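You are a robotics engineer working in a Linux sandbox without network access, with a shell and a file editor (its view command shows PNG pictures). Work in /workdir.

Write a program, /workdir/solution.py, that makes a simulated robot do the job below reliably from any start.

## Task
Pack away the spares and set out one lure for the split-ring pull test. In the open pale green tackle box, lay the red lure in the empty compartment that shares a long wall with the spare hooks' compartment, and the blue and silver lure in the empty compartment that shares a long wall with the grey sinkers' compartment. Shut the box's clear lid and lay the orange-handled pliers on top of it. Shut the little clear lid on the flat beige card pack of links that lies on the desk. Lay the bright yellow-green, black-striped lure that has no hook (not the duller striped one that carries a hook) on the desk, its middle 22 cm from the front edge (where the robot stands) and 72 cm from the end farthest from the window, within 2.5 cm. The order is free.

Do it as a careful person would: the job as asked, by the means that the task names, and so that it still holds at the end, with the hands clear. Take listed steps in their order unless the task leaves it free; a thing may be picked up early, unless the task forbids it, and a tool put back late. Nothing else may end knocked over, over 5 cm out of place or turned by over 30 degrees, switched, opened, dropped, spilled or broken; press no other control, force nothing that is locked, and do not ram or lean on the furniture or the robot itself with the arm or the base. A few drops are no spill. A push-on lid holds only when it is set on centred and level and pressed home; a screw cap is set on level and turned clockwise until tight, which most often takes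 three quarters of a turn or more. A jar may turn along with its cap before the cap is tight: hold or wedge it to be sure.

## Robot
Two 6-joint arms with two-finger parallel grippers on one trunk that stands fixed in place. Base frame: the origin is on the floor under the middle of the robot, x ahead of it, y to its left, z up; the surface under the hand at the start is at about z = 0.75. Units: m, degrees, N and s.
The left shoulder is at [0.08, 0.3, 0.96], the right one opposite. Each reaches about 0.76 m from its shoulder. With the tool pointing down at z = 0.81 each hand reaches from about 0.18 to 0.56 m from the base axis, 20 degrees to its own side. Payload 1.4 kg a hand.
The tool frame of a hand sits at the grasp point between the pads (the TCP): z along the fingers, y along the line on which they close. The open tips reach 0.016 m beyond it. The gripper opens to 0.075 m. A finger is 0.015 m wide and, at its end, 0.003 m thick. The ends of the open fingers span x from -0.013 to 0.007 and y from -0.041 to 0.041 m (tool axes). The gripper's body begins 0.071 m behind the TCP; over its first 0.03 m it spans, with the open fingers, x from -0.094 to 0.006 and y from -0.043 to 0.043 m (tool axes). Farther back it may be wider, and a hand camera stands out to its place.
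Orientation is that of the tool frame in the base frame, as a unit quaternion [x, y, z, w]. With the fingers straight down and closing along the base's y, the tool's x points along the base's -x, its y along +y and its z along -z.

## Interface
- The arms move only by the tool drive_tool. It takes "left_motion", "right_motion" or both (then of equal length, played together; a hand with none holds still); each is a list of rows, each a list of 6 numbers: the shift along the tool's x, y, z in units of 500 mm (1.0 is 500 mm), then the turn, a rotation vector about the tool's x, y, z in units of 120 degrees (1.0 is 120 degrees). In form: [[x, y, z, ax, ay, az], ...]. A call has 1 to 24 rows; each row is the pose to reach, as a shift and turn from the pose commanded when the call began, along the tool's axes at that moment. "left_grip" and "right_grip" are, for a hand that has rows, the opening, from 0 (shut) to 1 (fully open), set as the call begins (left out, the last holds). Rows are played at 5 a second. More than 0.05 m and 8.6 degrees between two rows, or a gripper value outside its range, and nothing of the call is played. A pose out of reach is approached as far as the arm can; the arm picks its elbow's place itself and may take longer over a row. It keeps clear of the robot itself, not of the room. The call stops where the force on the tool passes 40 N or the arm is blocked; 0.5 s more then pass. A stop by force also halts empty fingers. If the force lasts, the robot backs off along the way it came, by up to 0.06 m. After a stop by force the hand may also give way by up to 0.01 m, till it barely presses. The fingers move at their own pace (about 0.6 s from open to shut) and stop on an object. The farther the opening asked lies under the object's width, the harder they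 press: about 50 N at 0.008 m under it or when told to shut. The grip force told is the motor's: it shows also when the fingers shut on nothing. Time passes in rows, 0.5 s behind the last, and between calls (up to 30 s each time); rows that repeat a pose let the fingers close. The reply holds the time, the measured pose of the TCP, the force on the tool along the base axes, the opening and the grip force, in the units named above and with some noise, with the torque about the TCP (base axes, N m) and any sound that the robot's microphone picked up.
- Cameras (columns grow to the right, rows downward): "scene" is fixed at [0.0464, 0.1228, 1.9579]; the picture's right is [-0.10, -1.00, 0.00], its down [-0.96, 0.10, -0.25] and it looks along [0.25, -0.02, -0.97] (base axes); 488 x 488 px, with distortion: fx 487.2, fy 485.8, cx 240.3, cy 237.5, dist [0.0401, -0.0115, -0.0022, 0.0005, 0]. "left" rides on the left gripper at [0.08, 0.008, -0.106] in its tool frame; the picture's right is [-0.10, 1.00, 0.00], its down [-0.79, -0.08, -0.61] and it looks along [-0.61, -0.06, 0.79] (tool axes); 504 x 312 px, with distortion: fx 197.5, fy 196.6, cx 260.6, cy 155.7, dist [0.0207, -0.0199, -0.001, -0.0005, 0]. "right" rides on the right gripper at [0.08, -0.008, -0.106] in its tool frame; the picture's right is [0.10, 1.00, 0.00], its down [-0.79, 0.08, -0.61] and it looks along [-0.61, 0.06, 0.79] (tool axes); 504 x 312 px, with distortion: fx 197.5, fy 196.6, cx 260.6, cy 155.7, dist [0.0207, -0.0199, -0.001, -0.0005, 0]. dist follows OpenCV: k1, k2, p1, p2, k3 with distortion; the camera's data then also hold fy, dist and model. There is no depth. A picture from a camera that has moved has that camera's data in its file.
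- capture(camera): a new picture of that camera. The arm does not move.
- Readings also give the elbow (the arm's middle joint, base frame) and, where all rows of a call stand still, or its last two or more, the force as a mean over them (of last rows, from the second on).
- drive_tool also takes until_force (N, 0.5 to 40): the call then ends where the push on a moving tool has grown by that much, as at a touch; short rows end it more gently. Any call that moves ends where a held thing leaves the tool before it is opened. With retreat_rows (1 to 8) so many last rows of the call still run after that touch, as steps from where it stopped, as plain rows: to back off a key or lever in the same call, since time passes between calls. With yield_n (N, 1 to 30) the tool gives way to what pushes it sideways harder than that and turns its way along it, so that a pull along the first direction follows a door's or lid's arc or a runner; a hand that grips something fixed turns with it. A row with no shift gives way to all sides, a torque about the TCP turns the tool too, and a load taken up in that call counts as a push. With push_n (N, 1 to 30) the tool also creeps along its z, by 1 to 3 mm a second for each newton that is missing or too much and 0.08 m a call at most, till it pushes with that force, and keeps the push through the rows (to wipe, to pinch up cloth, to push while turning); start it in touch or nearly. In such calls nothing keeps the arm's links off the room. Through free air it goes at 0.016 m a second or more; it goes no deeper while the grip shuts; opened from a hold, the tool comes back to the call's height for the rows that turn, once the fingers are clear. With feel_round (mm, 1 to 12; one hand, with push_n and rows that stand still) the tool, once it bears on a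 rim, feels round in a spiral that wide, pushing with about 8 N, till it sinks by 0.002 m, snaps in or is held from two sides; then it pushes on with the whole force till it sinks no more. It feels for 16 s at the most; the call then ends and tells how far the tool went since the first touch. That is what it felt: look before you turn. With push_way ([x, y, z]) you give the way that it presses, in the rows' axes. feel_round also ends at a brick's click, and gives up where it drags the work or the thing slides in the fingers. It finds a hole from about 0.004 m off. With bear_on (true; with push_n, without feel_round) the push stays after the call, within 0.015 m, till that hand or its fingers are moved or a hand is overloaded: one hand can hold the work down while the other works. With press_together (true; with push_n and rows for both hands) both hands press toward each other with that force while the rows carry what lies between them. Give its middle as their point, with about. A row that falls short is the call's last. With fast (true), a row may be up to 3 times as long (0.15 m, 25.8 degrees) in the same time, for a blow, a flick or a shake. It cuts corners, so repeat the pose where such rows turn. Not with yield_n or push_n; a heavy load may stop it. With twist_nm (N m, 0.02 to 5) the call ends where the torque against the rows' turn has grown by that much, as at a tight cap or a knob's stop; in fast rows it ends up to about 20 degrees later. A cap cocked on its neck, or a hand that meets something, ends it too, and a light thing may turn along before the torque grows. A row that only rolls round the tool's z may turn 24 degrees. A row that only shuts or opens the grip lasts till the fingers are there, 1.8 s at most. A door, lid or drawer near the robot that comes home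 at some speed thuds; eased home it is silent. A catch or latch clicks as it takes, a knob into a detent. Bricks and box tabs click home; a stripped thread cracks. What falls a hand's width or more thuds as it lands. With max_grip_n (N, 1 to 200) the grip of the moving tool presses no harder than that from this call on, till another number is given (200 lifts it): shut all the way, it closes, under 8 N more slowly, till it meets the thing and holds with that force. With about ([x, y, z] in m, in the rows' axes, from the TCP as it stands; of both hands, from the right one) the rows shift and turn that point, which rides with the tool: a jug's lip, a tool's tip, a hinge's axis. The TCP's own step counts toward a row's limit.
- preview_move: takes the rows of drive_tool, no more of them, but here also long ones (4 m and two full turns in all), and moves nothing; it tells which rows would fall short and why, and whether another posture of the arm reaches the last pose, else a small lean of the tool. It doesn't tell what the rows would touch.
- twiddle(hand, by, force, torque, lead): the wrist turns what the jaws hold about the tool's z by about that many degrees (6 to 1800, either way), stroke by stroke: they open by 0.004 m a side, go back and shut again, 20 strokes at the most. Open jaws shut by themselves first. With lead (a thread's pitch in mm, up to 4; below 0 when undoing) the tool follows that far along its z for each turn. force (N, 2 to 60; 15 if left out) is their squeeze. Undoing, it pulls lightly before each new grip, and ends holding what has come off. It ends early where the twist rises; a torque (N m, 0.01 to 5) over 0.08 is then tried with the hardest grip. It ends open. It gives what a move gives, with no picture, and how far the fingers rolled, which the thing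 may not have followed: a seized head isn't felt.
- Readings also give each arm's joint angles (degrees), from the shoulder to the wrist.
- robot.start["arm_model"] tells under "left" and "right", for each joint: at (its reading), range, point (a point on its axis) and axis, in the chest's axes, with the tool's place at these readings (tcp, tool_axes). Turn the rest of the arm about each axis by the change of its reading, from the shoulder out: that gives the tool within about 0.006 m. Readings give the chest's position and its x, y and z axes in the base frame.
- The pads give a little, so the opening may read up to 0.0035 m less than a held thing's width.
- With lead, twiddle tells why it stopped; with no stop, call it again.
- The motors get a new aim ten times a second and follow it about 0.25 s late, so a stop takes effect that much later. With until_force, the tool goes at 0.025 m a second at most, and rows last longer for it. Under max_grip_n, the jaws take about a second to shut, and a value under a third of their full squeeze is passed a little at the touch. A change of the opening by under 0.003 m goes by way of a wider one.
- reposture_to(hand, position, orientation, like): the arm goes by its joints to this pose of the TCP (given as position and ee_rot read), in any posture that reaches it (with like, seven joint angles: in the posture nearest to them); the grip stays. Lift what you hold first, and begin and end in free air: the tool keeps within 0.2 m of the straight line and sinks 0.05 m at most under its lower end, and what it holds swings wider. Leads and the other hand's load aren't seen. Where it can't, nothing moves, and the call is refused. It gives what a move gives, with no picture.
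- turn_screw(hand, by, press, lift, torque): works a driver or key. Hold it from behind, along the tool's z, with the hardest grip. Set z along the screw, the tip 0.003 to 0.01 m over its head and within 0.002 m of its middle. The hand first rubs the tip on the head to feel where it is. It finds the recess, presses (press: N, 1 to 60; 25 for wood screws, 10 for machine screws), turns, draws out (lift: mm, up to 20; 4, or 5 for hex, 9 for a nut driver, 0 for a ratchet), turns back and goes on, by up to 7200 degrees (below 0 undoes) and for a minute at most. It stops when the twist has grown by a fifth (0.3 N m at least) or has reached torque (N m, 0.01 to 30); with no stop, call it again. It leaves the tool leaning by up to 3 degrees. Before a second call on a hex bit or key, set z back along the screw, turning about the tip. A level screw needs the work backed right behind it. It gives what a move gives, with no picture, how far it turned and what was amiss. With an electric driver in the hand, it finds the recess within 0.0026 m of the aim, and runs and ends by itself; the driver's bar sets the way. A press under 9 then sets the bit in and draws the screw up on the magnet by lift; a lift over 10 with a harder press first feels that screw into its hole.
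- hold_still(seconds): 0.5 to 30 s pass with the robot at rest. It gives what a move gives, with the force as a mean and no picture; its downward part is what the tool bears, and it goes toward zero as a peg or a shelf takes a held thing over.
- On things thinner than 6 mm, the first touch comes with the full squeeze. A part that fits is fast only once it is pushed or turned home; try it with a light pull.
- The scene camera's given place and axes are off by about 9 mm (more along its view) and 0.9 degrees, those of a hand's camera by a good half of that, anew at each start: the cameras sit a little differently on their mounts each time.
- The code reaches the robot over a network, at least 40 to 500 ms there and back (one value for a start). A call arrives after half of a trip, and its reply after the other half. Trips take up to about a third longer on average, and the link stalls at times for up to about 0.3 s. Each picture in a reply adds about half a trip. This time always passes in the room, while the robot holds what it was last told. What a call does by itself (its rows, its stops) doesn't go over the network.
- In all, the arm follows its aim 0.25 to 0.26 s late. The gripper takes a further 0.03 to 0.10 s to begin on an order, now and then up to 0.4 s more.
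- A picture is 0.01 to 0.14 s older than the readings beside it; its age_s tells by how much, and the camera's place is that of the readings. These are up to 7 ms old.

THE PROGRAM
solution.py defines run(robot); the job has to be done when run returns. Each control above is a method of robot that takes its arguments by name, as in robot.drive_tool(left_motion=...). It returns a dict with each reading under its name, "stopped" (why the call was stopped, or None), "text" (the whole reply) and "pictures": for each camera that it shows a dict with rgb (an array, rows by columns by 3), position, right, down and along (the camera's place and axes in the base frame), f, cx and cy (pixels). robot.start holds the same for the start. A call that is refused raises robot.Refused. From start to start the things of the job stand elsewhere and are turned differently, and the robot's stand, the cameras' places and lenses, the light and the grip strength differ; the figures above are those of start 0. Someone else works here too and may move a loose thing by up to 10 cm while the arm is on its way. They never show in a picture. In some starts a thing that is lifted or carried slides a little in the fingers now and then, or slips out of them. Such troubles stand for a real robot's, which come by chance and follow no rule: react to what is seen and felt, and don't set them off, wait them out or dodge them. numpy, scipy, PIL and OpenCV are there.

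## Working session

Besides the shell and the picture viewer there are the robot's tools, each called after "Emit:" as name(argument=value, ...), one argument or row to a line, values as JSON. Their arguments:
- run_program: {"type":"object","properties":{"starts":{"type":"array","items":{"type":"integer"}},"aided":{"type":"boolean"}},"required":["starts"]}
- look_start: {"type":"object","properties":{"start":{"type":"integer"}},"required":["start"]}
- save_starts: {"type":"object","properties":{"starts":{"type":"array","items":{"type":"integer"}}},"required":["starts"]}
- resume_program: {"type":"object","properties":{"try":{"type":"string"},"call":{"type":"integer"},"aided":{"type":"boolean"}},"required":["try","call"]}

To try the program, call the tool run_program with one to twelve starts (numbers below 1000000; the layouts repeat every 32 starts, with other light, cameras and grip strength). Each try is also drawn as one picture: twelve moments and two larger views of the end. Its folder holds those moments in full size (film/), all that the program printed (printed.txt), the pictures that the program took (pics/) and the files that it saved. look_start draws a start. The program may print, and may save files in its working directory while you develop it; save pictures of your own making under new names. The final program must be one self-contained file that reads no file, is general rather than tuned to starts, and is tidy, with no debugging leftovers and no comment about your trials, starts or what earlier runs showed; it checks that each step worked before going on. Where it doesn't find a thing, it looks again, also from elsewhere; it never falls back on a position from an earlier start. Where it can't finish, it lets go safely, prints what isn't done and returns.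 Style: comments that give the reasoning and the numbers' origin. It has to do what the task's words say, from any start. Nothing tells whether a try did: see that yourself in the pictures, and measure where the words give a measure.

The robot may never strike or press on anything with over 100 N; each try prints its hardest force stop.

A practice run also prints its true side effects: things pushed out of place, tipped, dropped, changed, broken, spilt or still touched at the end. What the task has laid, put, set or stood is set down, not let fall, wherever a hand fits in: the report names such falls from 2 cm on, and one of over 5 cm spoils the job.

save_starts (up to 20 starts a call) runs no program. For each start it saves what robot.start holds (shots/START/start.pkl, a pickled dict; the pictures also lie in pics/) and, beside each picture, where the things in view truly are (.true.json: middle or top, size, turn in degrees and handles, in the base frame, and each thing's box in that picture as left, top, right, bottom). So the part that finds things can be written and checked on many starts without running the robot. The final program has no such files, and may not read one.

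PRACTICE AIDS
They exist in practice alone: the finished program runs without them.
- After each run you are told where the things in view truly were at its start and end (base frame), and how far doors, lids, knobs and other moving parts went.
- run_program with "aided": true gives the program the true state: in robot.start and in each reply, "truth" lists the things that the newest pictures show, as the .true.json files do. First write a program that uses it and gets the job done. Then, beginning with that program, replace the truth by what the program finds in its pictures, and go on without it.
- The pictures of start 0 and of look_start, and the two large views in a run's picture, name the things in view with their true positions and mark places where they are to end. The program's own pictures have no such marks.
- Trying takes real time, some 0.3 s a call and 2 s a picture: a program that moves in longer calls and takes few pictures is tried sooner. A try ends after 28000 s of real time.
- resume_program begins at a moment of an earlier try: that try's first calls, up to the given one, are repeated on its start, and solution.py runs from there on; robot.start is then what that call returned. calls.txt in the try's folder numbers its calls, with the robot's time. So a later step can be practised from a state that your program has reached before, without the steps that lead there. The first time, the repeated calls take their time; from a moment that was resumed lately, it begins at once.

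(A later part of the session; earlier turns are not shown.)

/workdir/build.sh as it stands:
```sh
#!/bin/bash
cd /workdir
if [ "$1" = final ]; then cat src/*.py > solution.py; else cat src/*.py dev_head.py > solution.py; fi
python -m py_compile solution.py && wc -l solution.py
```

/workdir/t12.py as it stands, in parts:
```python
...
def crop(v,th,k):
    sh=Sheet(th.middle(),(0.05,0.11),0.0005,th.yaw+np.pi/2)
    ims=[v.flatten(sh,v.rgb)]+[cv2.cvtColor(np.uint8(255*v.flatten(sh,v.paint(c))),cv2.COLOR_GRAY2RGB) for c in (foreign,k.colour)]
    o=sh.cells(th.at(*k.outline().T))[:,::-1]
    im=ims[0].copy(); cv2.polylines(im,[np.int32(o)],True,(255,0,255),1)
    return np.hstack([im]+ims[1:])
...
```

View /workdir/v/a.png

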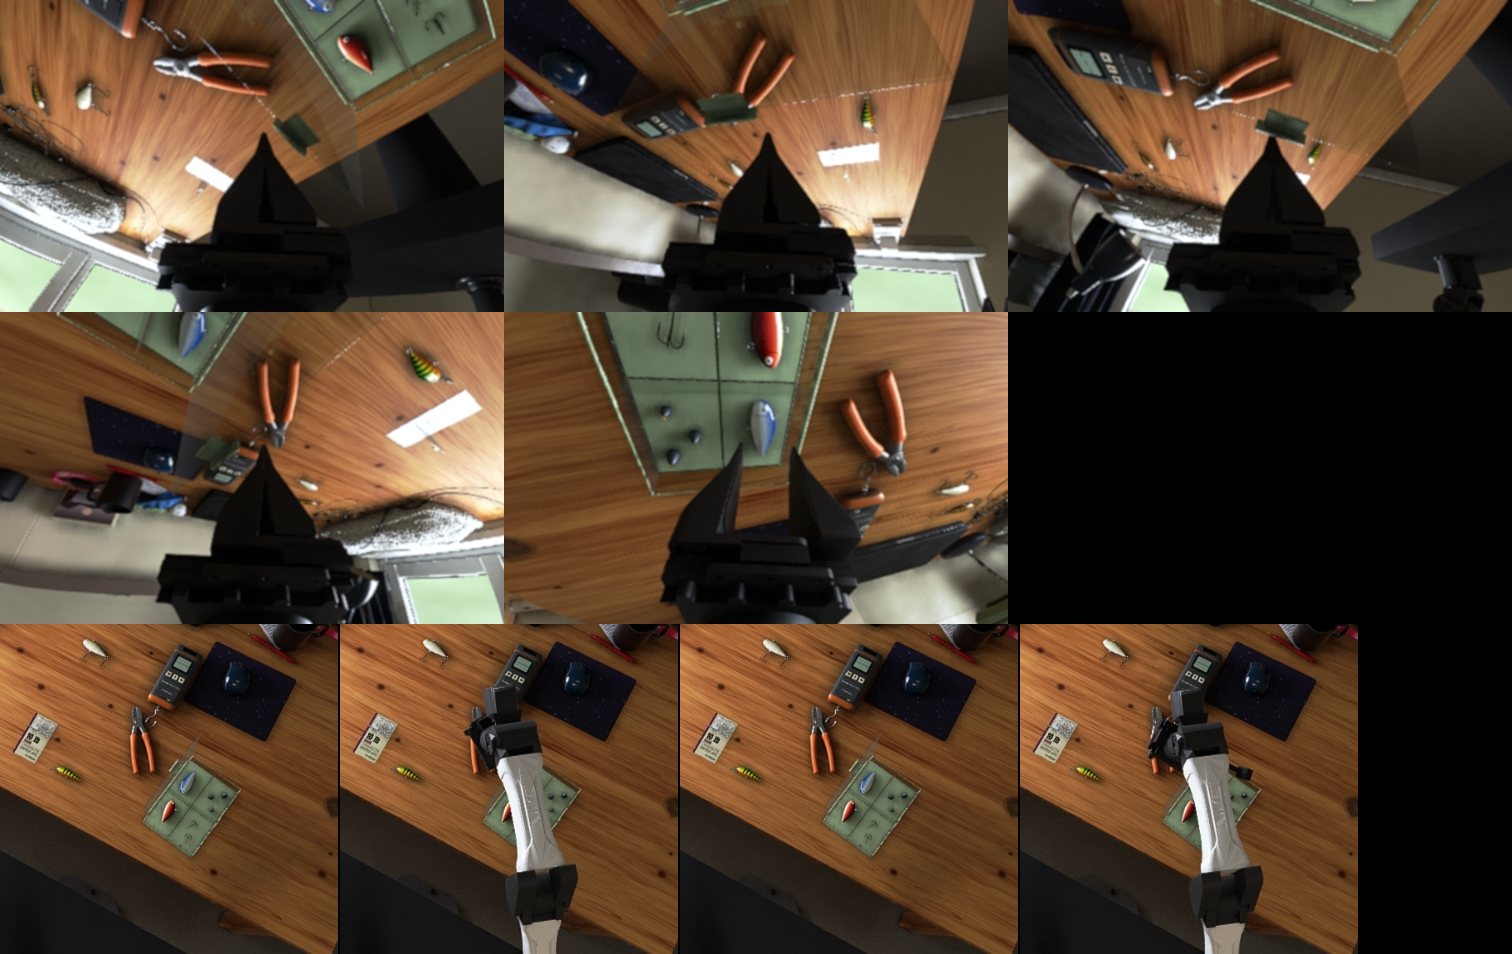

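```bash
cd /workdir && cat src/55_grasps.py && cat dev_head.py && cat brief.sh
```

```text
# ---------------------------------------------------------------------------------------------
# Choosing how to take a thing and how to lay it down
# ---------------------------------------------------------------------------------------------

HOVER = 0.055    # above the work: clears the box's 36 mm walls, and the camera sees between the fingers
RELEASE = 0.007  # the jaws open this much wider than a thing to let go of it in a narrow place
LOW_FLOOR = DESK_Z - 0.03  # for clearance where the fingertips are meant to touch the desk


class Site(Placed):
    """A place to lay a thing: the point for its middle on the surface, the way its length should
    run, and by how much the point (along and across) and the way may be missed."""

    def __init__(self, point, yaw, shift, swing, blocks):
        super().__init__(point, yaw)
        self.shift, self.swing, self.blocks = shift, swing, blocks


class Stroke:
    """A straight way down to the work pose (p, R) from the hover, HOVER higher along rise; or a
    stack of them."""

    def __init__(self, chain, p, R, slant):
        self.p, self.R = p, R
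        rise = UP - np.asarray(slant)[..., None] * (UP + R[..., 2])
        self.rise = rise / rise[..., 2:]
        self.q, miss = chain.inverse(p, R)
        self.hover, hover_miss = chain.inverse(p + HOVER * self.rise, R, self.q)
        self.chain = chain
        self.reach_cost = (1000 * np.maximum(np.maximum(miss, hover_miss) - 0.0005, 0)
                           + 0.5 * (chain.strain(self.q) + chain.strain(self.hover)))

    def gap(self, on_hand, blocks):
        share = np.array([0, 0.3, 0.6, 1])[:, None]
        q = self.q[..., None, :] * (1 - share) + self.hover[..., None, :] * share
        return clearance(self.chain, q, on_hand, blocks, LOW_FLOOR).min(-1)


def lowest(R, spheres):
    """How far the lowest of these tool-frame spheres lies above the TCP."""
    return np.min(apply(spheres[..., :3], R[..., 2, :]) - spheres[..., 3], -1)


def finger_ends(opening):
    corners = np.vstack([finger_corners(opening, side, TIP_Z) for side in (-1, 1)])
    return np.c_[corners, np.zeros(8)]


def grasp_stroke(chain, thing, opening, way, pitch, roll, aside):
    """The jaws across the thing, their tips just down to the surface under it. A way below 0 takes
    it the other way round."""
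    R = tool_axes(thing.yaw + np.pi * (way < 0), pitch, roll)
    z = thing.centre[2] - thing.kind.thickness / 2 - lowest(R, finger_ends(opening))
    p = thing.at(thing.grip_x, aside) + R[..., 2] * ((z - thing.centre[2]) / R[..., 2, 2])[..., None]
    return Stroke(chain, p, R, np.ones_like(z))


class Hold:
    """A thing in a hand at (p, R), or a stack of such: its centre and axes in the tool's frame once
    the jaws have centred it, and their opening."""

    def __init__(self, thing, p, R, opening):
        self.kind, self.opening = thing.kind, opening
        self.centre = apply(transposed(R), thing.centre - p) * [1, 0, 1]
        along = apply(transposed(R), thing.axes[:, 0]) * [1, 0, 1]
        along /= np.linalg.norm(along, axis=-1, keepdims=True)
        across = np.sign(along[..., :1]) * [0, -1.0, 0]
        self.axes = np.stack([along, across, np.cross(along, across)], -1)

    def corners(self):
        outline = self.kind.outline()
        faces = [np.c_[outline, np.full(len(outline), side * self.kind.thickness / 3)] for side in (-1, 1)]
        return self.centre + np.vstack(faces) @ self.axes.T

    def spheres(self):
        own = self.kind.spheres()
        moved = self.centre[..., None, :] + own[:, :3] @ transposed(self.axes)
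        return np.concatenate([moved, np.broadcast_to(own[:, 3:], moved.shape[:-1] + (1,))], -1)


def laying_stroke(chain, hold, site, way, swing, pitch, roll, along, across, slant):
    """The held thing over the site, so low that it or a fingertip touches."""
    R = tool_axes(site.yaw + swing + np.pi * (way < 0), pitch, roll)
    middle = apply(R, hold.centre + hold.kind.middle * hold.axes[..., 0])
    p = site.at(along, across) - middle
    p[..., 2] = site.centre[2] - np.minimum(lowest(R, hold.spheres()), lowest(R, finger_ends(hold.opening)))
    return Stroke(chain, p, R, slant)


# The costs below are scaled alike: under 1 is easy, 4 means no room to spare, and each millimetre
# out of reach adds 1.
EASY, DOABLE, HOPELESS = 1.0, 3.5, 8.0


def grasp_cost(stroke, opening, blocks, pitch, roll):
    # A roll leaves one fingertip higher than the other on a thing only 11 mm thick.
    return (stroke.reach_cost + 4 * short_of(stroke.gap(hand_spheres(opening, 0.008), blocks), 0.008)
            + 0.3 * (pitch / (25 * DEG)) ** 2 + 0.5 * (roll / (7 * DEG)) ** 2)


def laying_cost(chain, hold, site, laying):
    _, swing, pitch, _, along, across, _ = laying
    stroke = laying_stroke(chain, hold, site, *laying)
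    gap = stroke.gap(hand_spheres(hold.opening + RELEASE, 0.005), site.blocks)
    spheres = hold.spheres()
    for height in (0.0, 0.02):
        centres = (stroke.p + height * stroke.rise)[..., None, :] + spheres[..., :3] @ transposed(stroke.R)
        for block in site.blocks:
            gap = np.minimum(gap, np.min(block.distance(centres) - spheres[..., 3], -1))
    # What is let go at a slope drops by that slope times half its length or width.
    slopes = np.abs(stroke.R @ hold.axes)[..., 2, :]
    drop = slopes[..., 0] * hold.kind.length / 2 + slopes[..., 1] * hold.kind.width / 2
    return (stroke.reach_cost + 4 * short_of(gap, 0.007) + 0.5 * (drop / 0.006) ** 2
            + 0.2 * (pitch / (25 * DEG)) ** 2 + 0.2 * (swing / site.swing) ** 2
            + 0.1 * ((along / site.shift[0]) ** 2 + (across / site.shift[1]) ** 2))


PITCH_RANGE = -20 * DEG, 30 * DEG  # beyond these the camera or the gripper's body nears the desk


def laying_bounds(site):
    high = np.array([1, site.swing, PITCH_RANGE[1], 25 * DEG, *site.shift, 1])
    return np.r_[-high[:2], PITCH_RANGE[0], -high[3:6], 0], high


def plan_grasp(chain, thing, blocks, site):
    """The grasp that serves best both for taking the thing and for laying it on the site with the
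    same arm: (cost, grasp_stroke's last five arguments). Where room is short, the jaws open just
    wide enough to pass a lure's eyelets, and may come down a little aside."""
    kind = thing.kind

    def plan(opening, aside):
        def cost(choices):
            grasp, laying = choices.T[:4], choices.T[4:]
            stroke = grasp_stroke(chain, thing, opening, *grasp)
            hold = Hold(thing, stroke.p, stroke.R, kind.width)
            return (grasp_cost(stroke, opening, blocks, *grasp[1:3]) + 0.3 * (grasp[3] / 0.004) ** 2
                    + laying_cost(chain, hold, site, laying))

        low, high = laying_bounds(site)
        best, least = search(cost, [-1, PITCH_RANGE[0], -10 * DEG, -aside, *low],
                             [1, PITCH_RANGE[1], 10 * DEG, aside, *high], 150, 10)
        return least, (opening, *best[:4])

    wide = plan(kind.opening, 0.0)
    around = thing.at(0, np.array([-0.5, 0.5]) * kind.opening)
    if wide[0] < EASY or min(block.distance(around).min() for block in blocks) > 0.015:
        return wide
    cost, grasp = plan(kind.width + 0.014, 0.004)
    return min(wide, (cost + 0.7, grasp))


def plan_laying(chain, hold, site):
    """How to lay the held thing on the site: (cost, laying_stroke's last seven arguments)."""
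    return search(lambda choices: laying_cost(chain, hold, site, choices.T), *laying_bounds(site), 150, 12)[::-1]


class Push:
    """A shut fingertip's way along a lid's arc to the angle end, or a stack of such ways. It starts
    STANDOFF away from the lid. The hand's tilt changes evenly from its first to its last."""

    STANDOFF, STEPS = 0.018, 9

    def __init__(self, chain, lid, end, overlap, choices):
        yaw, pitch, roll, last_pitch, last_roll, aside = np.asarray(choices).T[..., None]
        share = np.linspace(0, 1, self.STEPS - 1)[[0, *range(self.STEPS - 1)]]
        self.angles = lid.angle + share * (end - lid.angle)
        side = 1 if lid.angle >= end else -1  # from outside to shut it, from inside to open it
        away = side * lid.frame(self.angles)[..., 2]
        self.R = tool_axes(yaw, pitch + share * (last_pitch - pitch), roll + share * (last_roll - roll))
        # Of the finger's points that are not beyond the lid's edge, the nearest is to touch the lid.
        radius = lid.length - overlap[0] - share * (overlap[1] - overlap[0])
        p = lid.point(self.angles, radius, aside) - TIP_Z * self.R[..., 2]
        finger = np.vstack([finger_corners(0.0, s, np.arange(TIP_Z, -0.06, -0.006))[:2] for s in (-1, 1)])
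        points = (p - lid.hinge)[..., None, :] + finger.reshape(-1, 3) @ transposed(self.R)
        _, inward, above = np.moveaxis(points @ lid.frame(self.angles), -1, 0)
        gap = np.min(np.where(-inward < lid.length + 0.002, side * above, 1), -1)
        self.p = p + away * (0.002 - gap + self.STANDOFF * (np.arange(self.STEPS) == 0))[..., None]
        self.q, self.miss = chain.inverse(self.p, self.R)


def plan_push(chain, lid, end, overlap, blocks):
    """The best Push of this lid for one arm: (cost, Push)."""
    hand = hand_spheres(0.0, 0.008)
    upper_hand = hand[hand[:, 2] < -0.045]

    def cost(choices):
        push = Push(chain, lid, end, overlap, choices)
        gap = clearance(chain, push.q[:, 0], hand, [lid.block(), *blocks]) + 0.002
        for step in (1, 3, 5, 8):
            moved = [lid.block(push.angles[step]), *blocks]
            gap = np.minimum(gap, clearance(chain, push.q[:, step], upper_hand, moved))
        return (1000 * np.maximum(push.miss.max(1) - 0.0005, 0) + 0.5 * chain.strain(push.q).max(1)
                + 4 * short_of(gap, 0.012) + 10 * (np.abs(np.diff(push.q, axis=1)).max((1, 2)) > 0.7)
                + np.sum((choices[:, 1:] / [70 * DEG, 50 * DEG, 35 * DEG, 25 * DEG, 0.4 * lid.width]) ** 2, 1))

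    high = [np.pi, 55 * DEG, 35 * DEG, PITCH_RANGE[1], 25 * DEG, 0.25 * lid.width]
    low = [-np.pi, PITCH_RANGE[0], -35 * DEG, PITCH_RANGE[0], -25 * DEG, -0.25 * lid.width]
    best, least = search(cost, low, high, 80, 8)
    return least, Push(chain, lid, end, overlap, best)


def plan_look(chain, now, points, height, on_hand, blocks, tried):
    """A posture that shows the points from about this height, as nearly from above as the arm can
    and not from the camera places tried before: (cost, posture)."""
    camera = np.array([0.08, 0.0, -0.106])  # in the tool's frame, from the task
    middle = points.mean(0)

    def solve(choices):
        yaw, pitch, roll, ahead, aside, rise = choices.T
        R = tool_axes(yaw, pitch, roll)
        ray = apply(R, np.stack([-np.tan(ahead), np.tan(aside), np.ones_like(ahead)], -1))
        at = middle + ray * ((height + rise) / np.minimum(ray[:, 2], -0.1))[:, None]
        return (*chain.inverse(at - apply(R, camera), R), at, R)

    def cost(choices):
        q, miss, at, R = solve(choices)
        # The picture starts at the tool's z and spans 50 degrees a side; the fingers fill its
        # middle from 30 degrees on.
        x, y, z = np.moveaxis((points - at[:, None]) @ R, -1, 0)
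        ahead, aside = np.arctan2(-x, z), np.abs(np.arctan2(y, np.hypot(x, z)))
        hidden = np.max([5 * DEG - ahead, aside - 42 * DEG,
                         ahead - 28 * DEG - 1.5 * np.maximum(aside - 22 * DEG, 0), 0 * ahead], 0)
        slant = np.arctan2(np.hypot(*(at - middle).T[:2]), at[:, 2] - middle[2])
        repeats = sum(3 * short_of(np.linalg.norm(at - place, axis=1), 0.12) for place in tried)
        gap = clearance(chain, q, on_hand, blocks, DESK_Z + 0.02)
        return (1000 * np.maximum(miss - 0.0005, 0) + 0.5 * chain.strain(q) + 6 * short_of(gap, 0.035)
                + hidden.mean(1) / (3 * DEG) + (slant / (25 * DEG)) ** 2 + repeats
                + 0.03 * np.sum((q - now) ** 2, 1)
                + np.sum((choices[:, [1, 2, 5]] / [60 * DEG, 40 * DEG, 0.08]) ** 2, 1))

    best, least = search(cost, [-np.pi, -30 * DEG, -25 * DEG, 10 * DEG, -30 * DEG, -0.03],
                         [np.pi, 35 * DEG, 25 * DEG, 30 * DEG, 30 * DEG, 0.1], 120, 8)
    return least, solve(best[None])[0][0]


import pickle as _pk, time as _tm, traceback as _tb, builtins as _bi
_LOG=open('log.txt','w'); _T0=_tm.time(); TRUTH={}; _SPY=[None]
np.set_printoptions(linewidth=200,suppress=True,precision=4)
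def log(*a):
    s=_SPY[0]
    _bi.print('%4.0f c%-3d t%-4.0f'%(_tm.time()-_T0,s.n if s else 0,s.t if s else 0),*a,file=_LOG,flush=True)
def print(*a): _bi.print(*a); log('PRINT',*a)
def mm(v): return '('+' '.join('%.1f'%(1000*x) for x in v)+')'
def dg(v): return '('+' '.join('%.1f'%(x/DEG) for x in np.atleast_1d(v))+')'
class Spy:
    def __init__(s,robot): s.r=robot; s.start=robot.start; s.Refused=robot.Refused; s.n=0; s.t=0; s.note(robot.start)
    def note(s,r):
        for t in r.get('truth') or []: TRUTH[t['name']]=t
    def __getattr__(s,name):
        def f(**k):
            r=getattr(s.r,name)(**k); s.n+=1; s.note(r); s.last=r; s.t=r.get('time',s.t)
            known=('time','left_','right_','chest','left joints','right joints')
            extra=[l for l in r['text'].split('\n') if not l.startswith(known) and l!='taken']
            if extra: log('   call',name,extra)
            return r
        return f
def record(robot,view,**k):
    pic=next(iter(robot.last['pictures'].values()))
    with open('rec.pkl','ab') as f: _pk.dump(dict(call=robot.n,pic=pic,p=view.p,R=view.R,clear=np.packbits(view.clear),truth=robot.last.get('truth'),**k),f)
def after(cls,name,say):
    old=getattr(cls,name)
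    def new(*a,**k):
        r=old(*a,**k)
        try: say(r,*a,**k)
        except Exception as e: log('logfail',name,repr(e))
        return r
    setattr(cls,name,new)
def before(cls,name,say):
    old=getattr(cls,name)
    def new(*a,**k):
        try: say(*a,**k)
        except Exception as e: log('logfail',name,repr(e))
        return old(*a,**k)
    setattr(cls,name,new)
NAMES={RED:'red lure',BLUE:'blue lure',LIME:'lime lure',PLIERS:'pliers'}
def vs(th):
    if th is None: return 'None'
    t=TRUTH.get(NAMES[th.kind]); s='%s %s'%(mm(th.middle()),dg(th.yaw))
    return s+(' -truth %s %s'%(mm(th.middle()-t['centre']),dg(wrapped(th.yaw-t['yaw']*DEG))) if t else '')
_upd=Calibration.update
def _update(self,miss,slopes,noise):
    self.dev_miss=miss; _upd(self,miss,slopes,noise)
Calibration.update=_update
def _look(v,self):
    m=getattr(self.calibration,'dev_miss',np.zeros(6))
    log('look',self.side,v.fitted,*((mm(m[:3]),dg(m[3:])) if v.fitted else ()),'at',mm(self.pose[0]))
    record(self.robot,v,side=self.side,pose=self.pose,q=self.readings,opening=self.opening,read_pose=self.read_pose,hold=self.hold and (self.hold.kind.name,self.hold.centre,self.hold.axes),mount=self.calibration.mounted(self.side,*v.mount))
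after(Arm,'look',_look)
after(Desk,'glance',lambda v,self:(log('glance'),record(self.robot,v,side='scene')))
after(Desk,'spot',lambda r,self,view,kind:log('  spot',kind.name,vs(r),r and '%.2f'%PATTERNS[kind][r.spread].rate(view,r),r and r.spread and dg(r.spread) or ''))
def _box(r,self,view):
    t=TRUTH.get('tackle box')
    log('  box',r and (mm(r.centre),dg(r.yaw),dg(r.lid.angle),'%.2f'%BOX_PATTERN.score(view,r.centre[None],r.axes[None])[0]),*(('-truth',mm((r.centre-t['centre'])[:2]),dg(wrapped(r.yaw-t['yaw']*DEG)),TRUTH.get('tackle box lid',{}).get('now')) if r and t else ()))
after(Desk,'track_box',_box)
def _pack(r,self,view):
    t=TRUTH.get('small link pack')
    log('  pack',r and (mm(r.centre),dg(r.yaw),'%.2f'%PACK_PATTERN.score(view,r.centre[None],r.axes[None])[0]),*(('-truth',mm((r.centre-t['centre'])[:2]),dg(wrapped(r.yaw-t['yaw']*DEG-np.pi))) if r and t else ()))
after(Desk,'track_pack',_pack)
after(Desk,'inspect_box',lambda r,self:log('held',self.spares))
after(Desk,'find_edges',lambda r,self:log('edges',self.front,self.end,'goal',mm(self.point_at(0.22,0.72)),TRUTH.get('desk front',{}).get('top')))
after(Desk,'calibrate',lambda r,self:log('calibrated scene',mm(self.calibration.x[:3]),dg(self.calibration.x[3:6])))
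before(Job,'attempt',lambda self,step:log('=====',step.__name__))
before(Job,'recover',lambda self:log('== recover'))
before(Job,'set_aside',lambda self,arm:log('== set aside'))
after(Job,'best_grasp',lambda r,self,thing,site:log('  best_grasp %.2f'%r[0],r[1] and (r[1].side,mm(r[2][:1]),'%.1f'%r[2][1],dg(np.array(r[2][2:4])),mm(r[2][4:]))))
after(Job,'plan_move',lambda r,self,thing,site:log('plan_move',thing.kind.name,r[0].side,r[2] and ('stop',mm(r[2].centre),dg(r[2].yaw))))
after(Job,'take',lambda r,self,arm,kind,grasp:log('take',r,'opening %.1f'%(1000*arm.opening),arm.hold and mm(arm.hold.centre)))
before(Job,'let_go',lambda self,arm:log('let_go opening %.1f'%(1000*arm.opening),mm(arm.pose[0]),self.robot.last.get(arm.side+'_force')))
def _jaws(r,self,o,**k): log('  jaws %.1f -> %.1f'%(1000*o,1000*self.opening),k,self.robot.last.get(self.side+'_grip_force'))
after(Arm,'set_jaws',_jaws)
def _glide(r,self,p,R,speed=0.08,trim=np.zeros(6),**k):
    m=self.miss(p,R); log('  glide',self.side,mm(p),'miss',mm(m[:3]),dg(m[3:]),'F',self.robot.last.get(self.side+'_force'),'o %.1f'%(1000*self.opening))
after(Arm,'glide',_glide)
def _travel(r,self,posture,blocks,edge=None):
    p,R=self.chain.forward(posture)[:2]; m=self.miss(p,R); log('  travel',self.side,mm(p),'miss',mm(m[:3]),dg(m[3:]),'o %.1f'%(1000*self.opening))
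after(Arm,'travel',_travel)
def wrap(name,say):
    old=globals()[name]
    def new(*a,**k):
        r=old(*a,**k); say(r,*a,**k); return r
    globals()[name]=new
wrap('plan_laying',lambda r,*a:log('  plan_laying %.2f'%r[0],'%.1f'%r[1][0],dg(r[1][1:4]),mm(r[1][4:6]),'%.1f'%r[1][6]))
wrap('plan_push',lambda r,*a:log('  plan_push %.2f'%r[0]))
wrap('plan_look',lambda r,*a:log('  plan_look %.2f'%r[0]))
wrap('contents',lambda r,v,b,s:None)
after(Job,'swing',lambda r,self,track,owner,end,overlap:log('swung',r[0].side,mm(r[1].p[-1]),'miss',mm(r[0].miss(r[1].p[-1],r[1].R[-1])[:3])))
def _laid(r,self,arm):
    k=[k for k in self.things][-1]; self.dev_laid=self.things[k]; log('  laid',k.name,vs(self.things[k]))
after(Job,'let_go',_laid)
FAULTS=False
_RNG=[None]; _ARMED={}
_take=Job.take
def _take2(self,arm,kind,grasp):
    r=_take(self,arm,kind,grasp)
    if r and FAULTS and kind not in _ARMED:
        g=_RNG[0]; _ARMED[kind]=f=g.choice(['slip','slide','none'])
        if f=='slide':
            d=np.array([g.uniform(-0.012,0.012),0,g.uniform(-0.006,0)]); a=g.uniform(-10,10)*DEG
            arm.hold.centre=arm.hold.centre+d; arm.hold.axes=turn(1,a)@arm.hold.axes; log('FAULT slide',mm(d),dg(a))
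    return r
Job.take=_take2
_MOVED=set(); _plan_move=Job.plan_move
def _plan_move2(self,thing,site):
    k=thing.kind; g=_RNG[0]
    if FAULTS and k not in _MOVED:
        _MOVED.add(k)
        if g.uniform()<0.35:
            for _ in range(30):
                d=np.r_[g.uniform(-0.07,0.07,2),0]; t=Thing(k,thing.centre+d,thing.yaw+g.uniform(-0.8,0.8))
                if min(b.distance(t.at(*k.outline().T)).min() for b in self.blocks(k))>0.02 and (t.centre-self.front[0])@self.front[1]>0.04 and self.best_grasp(t,site)[0]<DOABLE:
                    thing=self.things[k]=t; log('FAULT move',mm(d)); break
    return _plan_move(self,thing,site)
Job.plan_move=_plan_move2
_follow=Arm.follow
def _follow2(self,postures,speed,trim=np.zeros(6),**k):
    if self.hold is not None and _ARMED.get(self.hold.kind)=='slip' and len(postures)>30:
        _ARMED[self.hold.kind]='done'; n=int(_RNG[0].uniform(0.4,1)*len(postures))
        _follow(self,postures[:n],speed,trim[:n]); log('FAULT slip at',n,mm(self.pose[0]))
        self.robot.drive_tool(**{self.side+'_motion':[[0]*6]*3,self.side+'_grip':min(1,(self.opening+0.02)/0.075)})
        self.robot.drive_tool(**{self.side+'_motion':[[0]*6]*5,self.side+'_grip':0})
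        postures=postures[n-1:n+1]; trim=trim[n-1:n+1]
    return _follow(self,postures,speed,trim,**k)
Arm.follow=_follow2
_run=run
def run(robot):
    _SPY[0]=Spy(robot); _RNG[0]=np.random.default_rng(int(abs(robot.start['pictures']['scene']['position'][0])*1e6))
    try: _run(_SPY[0])
    except Exception: log(_tb.format_exc()); raise
    log('END cpu %.0f'%_tm.process_time())
#!/bin/bash
# brief.sh dir [from-pattern] : compact log
awk '{ $1=""; print }' $1/log.txt | grep -vE "travel|look (left|right) True|glance|plan_look|jaws .* \{\}|best_grasp 0" | sed -e 's/ -truth/ T/; s/yellow-green lure/lime/; s/blue and silver lure/blue/; s/red lure/red/' | cut -c1-${W:-135}
```

```bash
cd /workdir && cut -c1-150 runs/025_start64/calls.txt | sed -n 28,110p | tr '\n' ';'; ls runs/025_start64/pics | grep png | tr '\n' ' '; cat runs/025_start64/printed.txt
```

```text
28 101.5 s capture;29 105.8 s drive_tool;30 106.0 s capture;31 110.1 s drive_tool;32 111.8 s drive_tool;33 114.8 s drive_tool;34 116.1 s drive_tool;35 118.8 s drive_tool;36 125.5 s drive_tool;37 125.6 s capture;38 129.2 s drive_tool;39 131.1 s drive_tool;40 132.8 s drive_tool;41 134.2 s drive_tool;42 136.9 s drive_tool;43 137.0 s capture;44 148.3 s drive_tool;45 152.1 s drive_tool;46 152.2 s capture;47 155.8 s drive_tool;48 158.3 s drive_tool;49 165.0 s drive_tool;50 165.2 s capture;51 168.5 s drive_tool;52 168.7 s capture;53 171.6 s drive_tool;54 173.1 s drive_tool;55 176.4 s drive_tool;56 177.7 s drive_tool;57 180.4 s drive_tool;58 188.4 s drive_tool;59 188.5 s capture;60 192.1 s drive_tool;61 194.0 s drive_tool;62 195.6 s drive_tool;63 197.1 s drive_tool;64 199.8 s drive_tool;65 199.9 s capture;66 207.6 s drive_tool;67 207.7 s capture;68 211.6 s capture;69 227.5 s drive_tool;70 233.8 s drive_tool;71 234.0 s capture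;72 239.6 s drive_tool;73 243.9 s drive_tool;74 245.8 s drive_tool;75 247.6 s drive_tool;76 250.5 s drive_tool;77 255.0 s drive_tool;78 255.1 s capture;79 274.1 s drive_tool;80 274.2 s capture;81 280.3 s drive_tool;82 280.5 s capture;83 285.0 s drive_tool;84 285.1 s capture;85 294.7 s drive_tool;86 297.3 s drive_tool;87 302.4 s drive_tool;88 302.6 s capture;89 313.0 s drive_tool;90 313.1 s capture;91 317.2 s drive_tool;92 317.3 s capture;93 321.2 s drive_tool;94 322.8 s drive_tool;95 325.8 s drive_tool;96 327.1 s drive_tool;97 330.0 s drive_tool;98 335.4 s drive_tool;99 335.5 s capture;100 338.4 s drive_tool;101 340.3 s drive_tool;102 342.0 s drive_tool;103 343.4 s drive_tool;104 346.1 s drive_tool;105 346.3 s capture;106 355.2 s drive_tool;107 359.0 s drive_tool;108 359.1 s capture;109 364.2 s drive_tool;110 367.9 s drive_tool;000_left.png 000_right.png 000_scene.png 007_scene.png 009_left.png 012_left.png 015_left.png 018_left.png 022_right.png 025_right.png 028_right.png 031_right.png 034_scene.png 037_right.png 040_right.png 042_right.png 052_right.png 059_right.png 063_right.png 068_right.png 071_right.png 080_right.png 087_right.png 089_scene.png 090_scene.png 094_right.png 103_scene.png 106_right.png 108_right.png 110_right.png 115_scene.png 117_right.png 119_right.png 127_right.png 134_right.png 138_left.png 141_left.png 148_left.png 150_left.png 158_left.png 164_left.png 167_scene.png Trouble: the right hand met something on its way down.
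```

```bash
cd /workdir && python - <<'E'
from PIL import Image
import numpy as np
d='runs/025_start64/pics/'
def L(n): return Image.open(d+n+'.png').convert('RGB')
W=Image.new('RGB',(1512,312*2+330))
for i,n in enumerate(['106_right','108_right','110_right','117_right','119_right','127_right']): W.paste(L(n),((i%3)*504,(i//3)*312))
for i,n in enumerate(['034_scene','103_scene','115_scene','167_scene']): W.paste(L(n).crop((170,130,390,345)).resize((338,330)),(i*340,624))
W.save('v/a.png')
E
```

```text
(no output)
```

View /workdir/v/a.png

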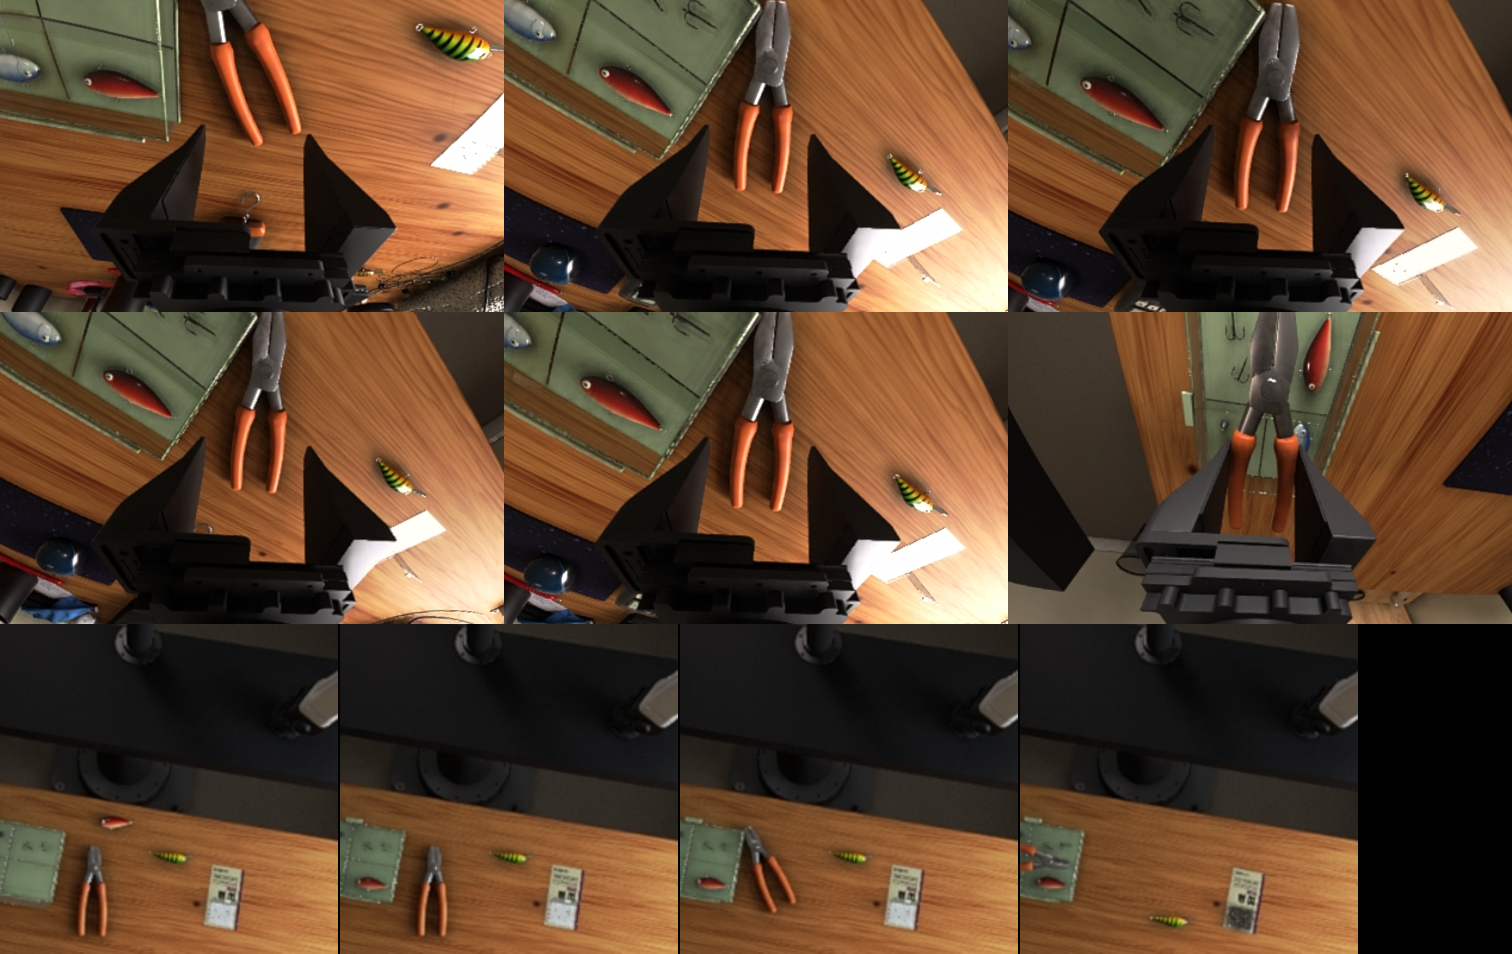

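```bash
cd /workdir && sed -i "/wrap('contents'/d" dev_head.py && ./build.sh
```

```text
2203 solution.py
```

Emit:
run_program(
  starts=[63,53],
  aided=true,
)

```text
start 63: the program ran to its end; ended at 348 s after 122 calls; force stops 0; side effects: none; picture: runs/026_start63/film.png
truly, at the start (base frame, m): red lure middle [0.36, 0.081, 0.756], turned -131.0 degrees; back left tackle box compartment top [0.432, -0.075, 0.753], turned -9.0 degrees; blue lure middle [0.409, -0.33, 0.756], turned 72.0 degrees; back right tackle box compartment top [0.529, -0.09, 0.753], turned -9.0 degrees; tackle box lid middle [0.487, -0.039, 0.858], turned to 95.0 degrees (shut 0.0, open 115.0); link pack lid middle [0.46, 0.297, 0.782], turned to 100.0 degrees (shut 0.0, open 170.0); pliers middle [0.572, 0.061, 0.758], turned 35.0 degrees; tackle box middle [0.475, -0.117, 0.768], turned -9.0 degrees; lime lure middle [0.406, 0.185, 0.756], turned -90.0 degrees; desk front top [0.435, 0.07, 0.75], turned -90.0 degrees; small link pack middle [0.45, 0.3, 0.754], turned -90.0 degrees; treble hook middle [0.4, -0.143, 0.76], turned 1.0 degrees; large sinker middle [0.539, -0.174, 0.765], turned -9.0 degrees; middle sinker middle [0.521, -0.148, 0.764], turned -9.0 degrees; tackle box catch middle [0.486, -0.041, 0.931], turned to -0.0 degrees (shut 0.0, open 30.0); scale hook middle [0.631, 0.067, 0.757], turned to -0.1 degrees (shut -100.0, open 100.0)
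truly, at the end (base frame, m): red lure middle [0.444, -0.073, 0.759], turned 170.0 degrees; back left tackle box compartment top [0.432, -0.076, 0.753], turned -8.0 degrees; blue lure middle [0.532, -0.087, 0.759], turned 171.0 degrees; back right tackle box compartment top [0.529, -0.091, 0.753], turned -8.0 degrees; tackle box lid middle [0.476, -0.118, 0.788], turned to -0.0 degrees (shut 0.0, open 115.0); link pack lid middle [0.495, 0.297, 0.76], turned to -0.0 degrees (shut 0.0, open 170.0); pliers middle [0.473, -0.126, 0.797], turned 20.0 degrees; tackle box middle [0.476, -0.118, 0.768], turned -8.0 degrees; lime lure middle [0.518, 0.172, 0.756], turned -89.0 degrees; desk front top [0.435, 0.07, 0.75], turned -90.0 degrees
truly, parts that move: tackle box lid turns from 0 (shut) to 115 (open) degrees: 95 at the start, -0 to 95.5 on the way, -0 at the end; link pack lid turns from 0 (shut) to 170 (open) degrees: 100 at the start, -0 to 100 on the way, -0 at the end; tackle box catch turns from 0 (shut) to 30 (open) degrees: -0 at the start, -0 to 4.6 on the way, -0 at the end; scale hook turns from -100 (shut) to 100 (open) degrees: -0.1 at the start, -0.1 to -0.1 on the way, -0.1 at the end; battery lid turns from 0 (shut) to 120 (open) degrees: -0 at the start, -0 to -0 on the way, -0 at the end; scale power button slides from 0 (shut) to 2 (open) mm: -0 at the start, -0 to -0 on the way, -0 at the end; link pack catch turns from 0 (shut) to 30 (open) degrees: -0 at the start, -0 to -0 on the way, -0 at the end; scale unit button slides from 0 (shut) to 2 (open) mm: -0 at the start, -0 to -0 on the way, -0 at the end

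start 53: the program ran to its end; ended at 346 s after 120 calls; force stops 0; side effects: none; picture: runs/026_start53/film.png
truly, at the start (base frame, m): red lure middle [0.402, 0.033, 0.756], turned -173.0 degrees; back left tackle box compartment top [0.439, -0.116, 0.753], turned 10.0 degrees; blue lure middle [0.451, -0.418, 0.756], turned 88.0 degrees; back right tackle box compartment top [0.535, -0.099, 0.753], turned 10.0 degrees; tackle box lid middle [0.479, -0.064, 0.858], turned to 95.0 degrees (shut 0.0, open 115.0); link pack lid middle [0.51, 0.247, 0.782], turned to 100.0 degrees (shut 0.0, open 170.0); pliers middle [0.558, 0.093, 0.758], turned -7.0 degrees; tackle box middle [0.493, -0.142, 0.768], turned 10.0 degrees; lime lure middle [0.438, 0.119, 0.756], turned -90.0 degrees; desk front top [0.485, 0.02, 0.75], turned -90.0 degrees; treble hook middle [0.431, -0.191, 0.76], turned 20.0 degrees; small link pack middle [0.5, 0.25, 0.754], turned -90.0 degrees; middle sinker middle [0.547, -0.157, 0.764], turned 10.0 degrees; large sinker middle [0.572, -0.175, 0.765], turned 10.0 degrees; tackle box catch middle [0.479, -0.066, 0.931], turned to -0.0 degrees (shut 0.0, open 30.0); shad lure middle [0.784, 0.231, 0.757], turned -99.0 degrees
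truly, at the end (base frame, m): red lure middle [0.441, -0.114, 0.759], turned -166.0 degrees; back left tackle box compartment top [0.44, -0.118, 0.753], turned 10.0 degrees; blue lure middle [0.535, -0.092, 0.759], turned 17.0 degrees; back right tackle box compartment top [0.536, -0.1, 0.753], turned 10.0 degrees; tackle box lid middle [0.494, -0.143, 0.788], turned to -0.0 degrees (shut 0.0, open 115.0); link pack lid middle [0.543, 0.246, 0.76], turned to -0.0 degrees (shut 0.0, open 170.0); pliers middle [0.488, -0.147, 0.797], turned -11.0 degrees; tackle box middle [0.494, -0.144, 0.768], turned 10.0 degrees; lime lure middle [0.573, 0.122, 0.756], turned 92.0 degrees; desk front top [0.485, 0.02, 0.75], turned -90.0 degrees; laptop charger middle [0.425, 0.84, 0.8], turned -90.0 degrees
truly, parts that move: tackle box lid turns from 0 (shut) to 115 (open) degrees: 95 at the start, -0 to 95.4 on the way, -0 at the end; link pack lid turns from 0 (shut) to 170 (open) degrees: 100 at the start, -0 to 100 on the way, -0 at the end; tackle box catch turns from 0 (shut) to 30 (open) degrees: -0 at the start, -0 to 3.4 on the way, -0 at the end; scale hook turns from -100 (shut) to 100 (open) degrees: -0.1 at the start, -0.1 to -0.1 on the way, -0.1 at the end; battery lid turns from 0 (shut) to 120 (open) degrees: -0 at the start, -0 to -0 on the way, -0 at the end; scale unit button slides from 0 (shut) to 2 (open) mm: -0 at the start, -0 to -0 on the way, -0 at the end; scale zero button slides from 0 (shut) to 2 (open) mm: -0 at the start, -0 to -0 on the way, -0 at the end; scale power button slides from 0 (shut) to 2 (open) mm: -0 at the start, -0 to -0 on the way, -0 at the end
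```

```bash
cd /workdir && ./build.sh final; for s in 63 53; do echo "== $s"; W=170 ./brief.sh runs/026_start$s | sed -n '/===== shut_box/,/===== lay_pliers/p' | grep -v "spot\|pack"; done
```

```text
2070 solution.py
== 63
 c62 t170 ===== shut_box
 c64 t176 box ('(467.7 -124.0 750.0)', '(349.7)', '(96.0)', '0.74') T (-8.3 -6.0) (-2.3) 95.5
 c65 t176 box ('(468.0 -123.9 750.0)', '(349.7)', '(96.0)', '0.74') T (-8.0 -5.9) (-2.3) 95.5
 c65 t176 box ('(468.0 -123.9 750.0)', '(349.7)', '(96.0)', '0.74') T (-8.0 -5.9) (-2.3) 95.5
 c65 t176 plan_push 0.06
 c65 t176 plan_push 1.06
 c69 t202 box None
 c70 t202 box ('(468.2 -124.8 750.0)', '(349.5)', '(96.0)', '0.31') T (-7.8 -6.8) (-2.5) 95.5
 c72 t212 swung right (453.9 -176.3 805.2) miss (-0.2 -2.6 -5.9)
 c73 t214 call drive_tool ['heard: thud']
 c73 t214 glide right (453.9 -176.3 791.2) miss (-0.7 -2.7 -14.7) (-0.3 0.4 -0.1) F [0.3, 1.8, 7.6] o 0.4
 c74 t217 glide right (453.9 -176.3 845.2) miss (3.8 -0.4 2.2) (0.3 -1.0 -0.1) F [0.3, 0.6, -3.0] o 0.4
 c77 t224 box ('(468.8 -122.4 750.0)', '(350.2)', '(0.0)', '0.74') T (-7.2 -3.4) (-1.8) -0.0
 c77 t224 box ('(468.9 -120.8 750.0)', '(351.1)', '(0.0)', '0.74') T (-7.1 -1.8) (-0.9) -0.0
 c77 t224 ===== lay_pliers
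== 53
 c60 t164 ===== shut_box
 c62 t171 box ('(495.2 -146.0 750.0)', '(369.7)', '(95.5)', '0.69') T (1.2 -2.0) (-0.3) 95.4
 c63 t171 box ('(494.8 -146.2 750.0)', '(369.8)', '(95.5)', '0.70') T (0.8 -2.2) (-0.2) 95.4
 c63 t171 box ('(494.7 -146.2 750.0)', '(369.8)', '(95.5)', '0.70') T (0.7 -2.2) (-0.2) 95.4
 c63 t171 plan_push 0.07
 c63 t171 plan_push 1.87
 c66 t194 box ('(496.0 -143.6 750.0)', '(369.0)', '(95.5)', '0.83') T (2.0 0.4) (-1.0) 95.4
 c68 t202 call drive_tool ['heard: thud']
 c68 t202 swung right (492.5 -201.2 805.4) miss (1.5 -3.6 -2.1)
 c69 t204 glide right (492.5 -201.2 791.4) miss (1.6 -3.9 -15.6) (-0.2 0.1 0.3) F [0.2, 0.8, 5.9] o 0.1
 c70 t206 glide right (492.5 -201.2 777.4) miss (1.7 -3.6 -28.9) (-0.2 0.1 0.3) F [0.4, 1.3, 11.1] o 0.1
 c71 t209 glide right (492.5 -201.2 845.4) miss (3.6 -1.8 2.8) (0.2 -1.4 0.3) F [-0.2, 1.6, -2.9] o 0.1
 c73 t213 box ('(494.6 -146.2 750.0)', '(369.7)', '(0.0)', '0.68') T (0.6 -2.2) (-0.3) -0.0
 c73 t213 box ('(494.6 -146.3 750.0)', '(369.9)', '(0.0)', '0.68') T (0.6 -2.3) (-0.1) -0.0
 c73 t213 ===== lay_pliers
```

```bash
cd /workdir && grep -E "box |calibrated|glance|edges|spot red|spot blue" runs/026_start63/log.txt | cut -c6-170 | head -70
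```

```text
c5   t11   glance
c23  t66   calibrated scene (7.0 0.3 -0.1) (-0.4 0.1 -1.4)
c24  t66   glance
c24  t66     spot red lure (358.1 78.3 755.5) (228.9) -truth (-1.9 -2.7 -0.5) (-0.1) 0.95 
c24  t66     spot blue and silver lure (396.7 -329.7 755.5) (69.9) -truth (-12.3 0.3 -0.5) (-2.1) 0.94 
c26  t78     box ('(467.3 -123.6 750.0)', '(350.3)', '(94.5)', '0.90') -truth (-7.7 -6.6) (-0.7) 95.0
c28  t86   edges (array([ 0.2892, -0.35  ,  0.75  ]), array([ 0.9997, -0.0233,  0.    ])) (array([ 0.2992, -0.5464,  0.75  ]), array([0.0642, 0.9979, 0.    ])) goal 
c30  t96     spot red lure (356.8 78.6 755.5) (229.2) -truth (-3.2 -2.4 -0.5) (0.2) 0.95 
c32  t100    spot red lure (357.0 79.2 755.5) (229.6) -truth (-3.0 -1.8 -0.5) (0.6) 0.95 
c39  t120    box ('(464.8 -124.5 750.0)', '(349.8)', '(94.5)', '0.89') -truth (-10.2 -7.5) (-1.2) 95.0
c45  t131    spot red lure (436.2 -79.0 758.5) (169.5) -truth (-6.8 -5.0 -0.5) (-0.5) 0.94 
c47  t138    spot blue and silver lure (394.8 -333.4 755.5) (70.3) -truth (-14.2 -3.4 -0.5) (-1.7) 0.97 
c49  t141    spot blue and silver lure (394.6 -334.2 755.5) (70.3) -truth (-14.4 -4.2 -0.5) (-1.7) 0.97 
c56  t159    box ('(467.2 -124.8 750.0)', '(350.0)', '(94.5)', '0.79') -truth (-7.8 -6.8) (-2.0) 95.5
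c62  t170    spot blue and silver lure (524.8 -97.4 758.5) (167.2) -truth (-7.2 -9.4 -0.5) (-3.8) 0.93 
c64  t176  glance
c64  t176    box ('(467.7 -124.0 750.0)', '(349.7)', '(96.0)', '0.74') -truth (-8.3 -6.0) (-2.3) 95.5
c64  t176    spot red lure (436.0 -77.2 758.5) (168.8) -truth (-8.0 -3.2 -0.5) (-1.2) 0.92 
c64  t176    spot blue and silver lure (524.7 -94.6 758.5) (167.9) -truth (-7.3 -6.6 -0.5) (-3.1) 0.92 
c65  t176  glance
c65  t176    box ('(468.0 -123.9 750.0)', '(349.7)', '(96.0)', '0.74') -truth (-8.0 -5.9) (-2.3) 95.5
c65  t176    spot red lure (436.0 -77.3 758.5) (168.7) -truth (-8.0 -3.3 -0.5) (-1.3) 0.92 
c65  t176    spot blue and silver lure (524.9 -94.6 758.5) (168.4) -truth (-7.1 -6.6 -0.5) (-2.6) 0.92 
c65  t176    box ('(468.0 -123.9 750.0)', '(349.7)', '(96.0)', '0.74') -truth (-8.0 -5.9) (-2.3) 95.5
c69  t202    box None
c70  t202  glance
c70  t202    box ('(468.2 -124.8 750.0)', '(349.5)', '(96.0)', '0.31') -truth (-7.8 -6.8) (-2.5) 95.5
c77  t224  glance
c77  t224    box ('(468.8 -122.4 750.0)', '(350.2)', '(0.0)', '0.74') -truth (-7.2 -3.4) (-1.8) -0.0
c77  t224    box ('(468.9 -120.8 750.0)', '(351.1)', '(0.0)', '0.74') -truth (-7.1 -1.8) (-0.9) -0.0
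c89  t270    box ('(471.1 -127.4 750.0)', '(349.7)', '(0.0)', '0.53') -truth (-4.9 -8.4) (-2.3) -0.0
c122 t348  glance
c122 t348    box ('(469.9 -123.0 750.0)', '(350.1)', '(0.0)', '0.66') -truth (-6.1 -5.0) (-1.9) -0.0
```

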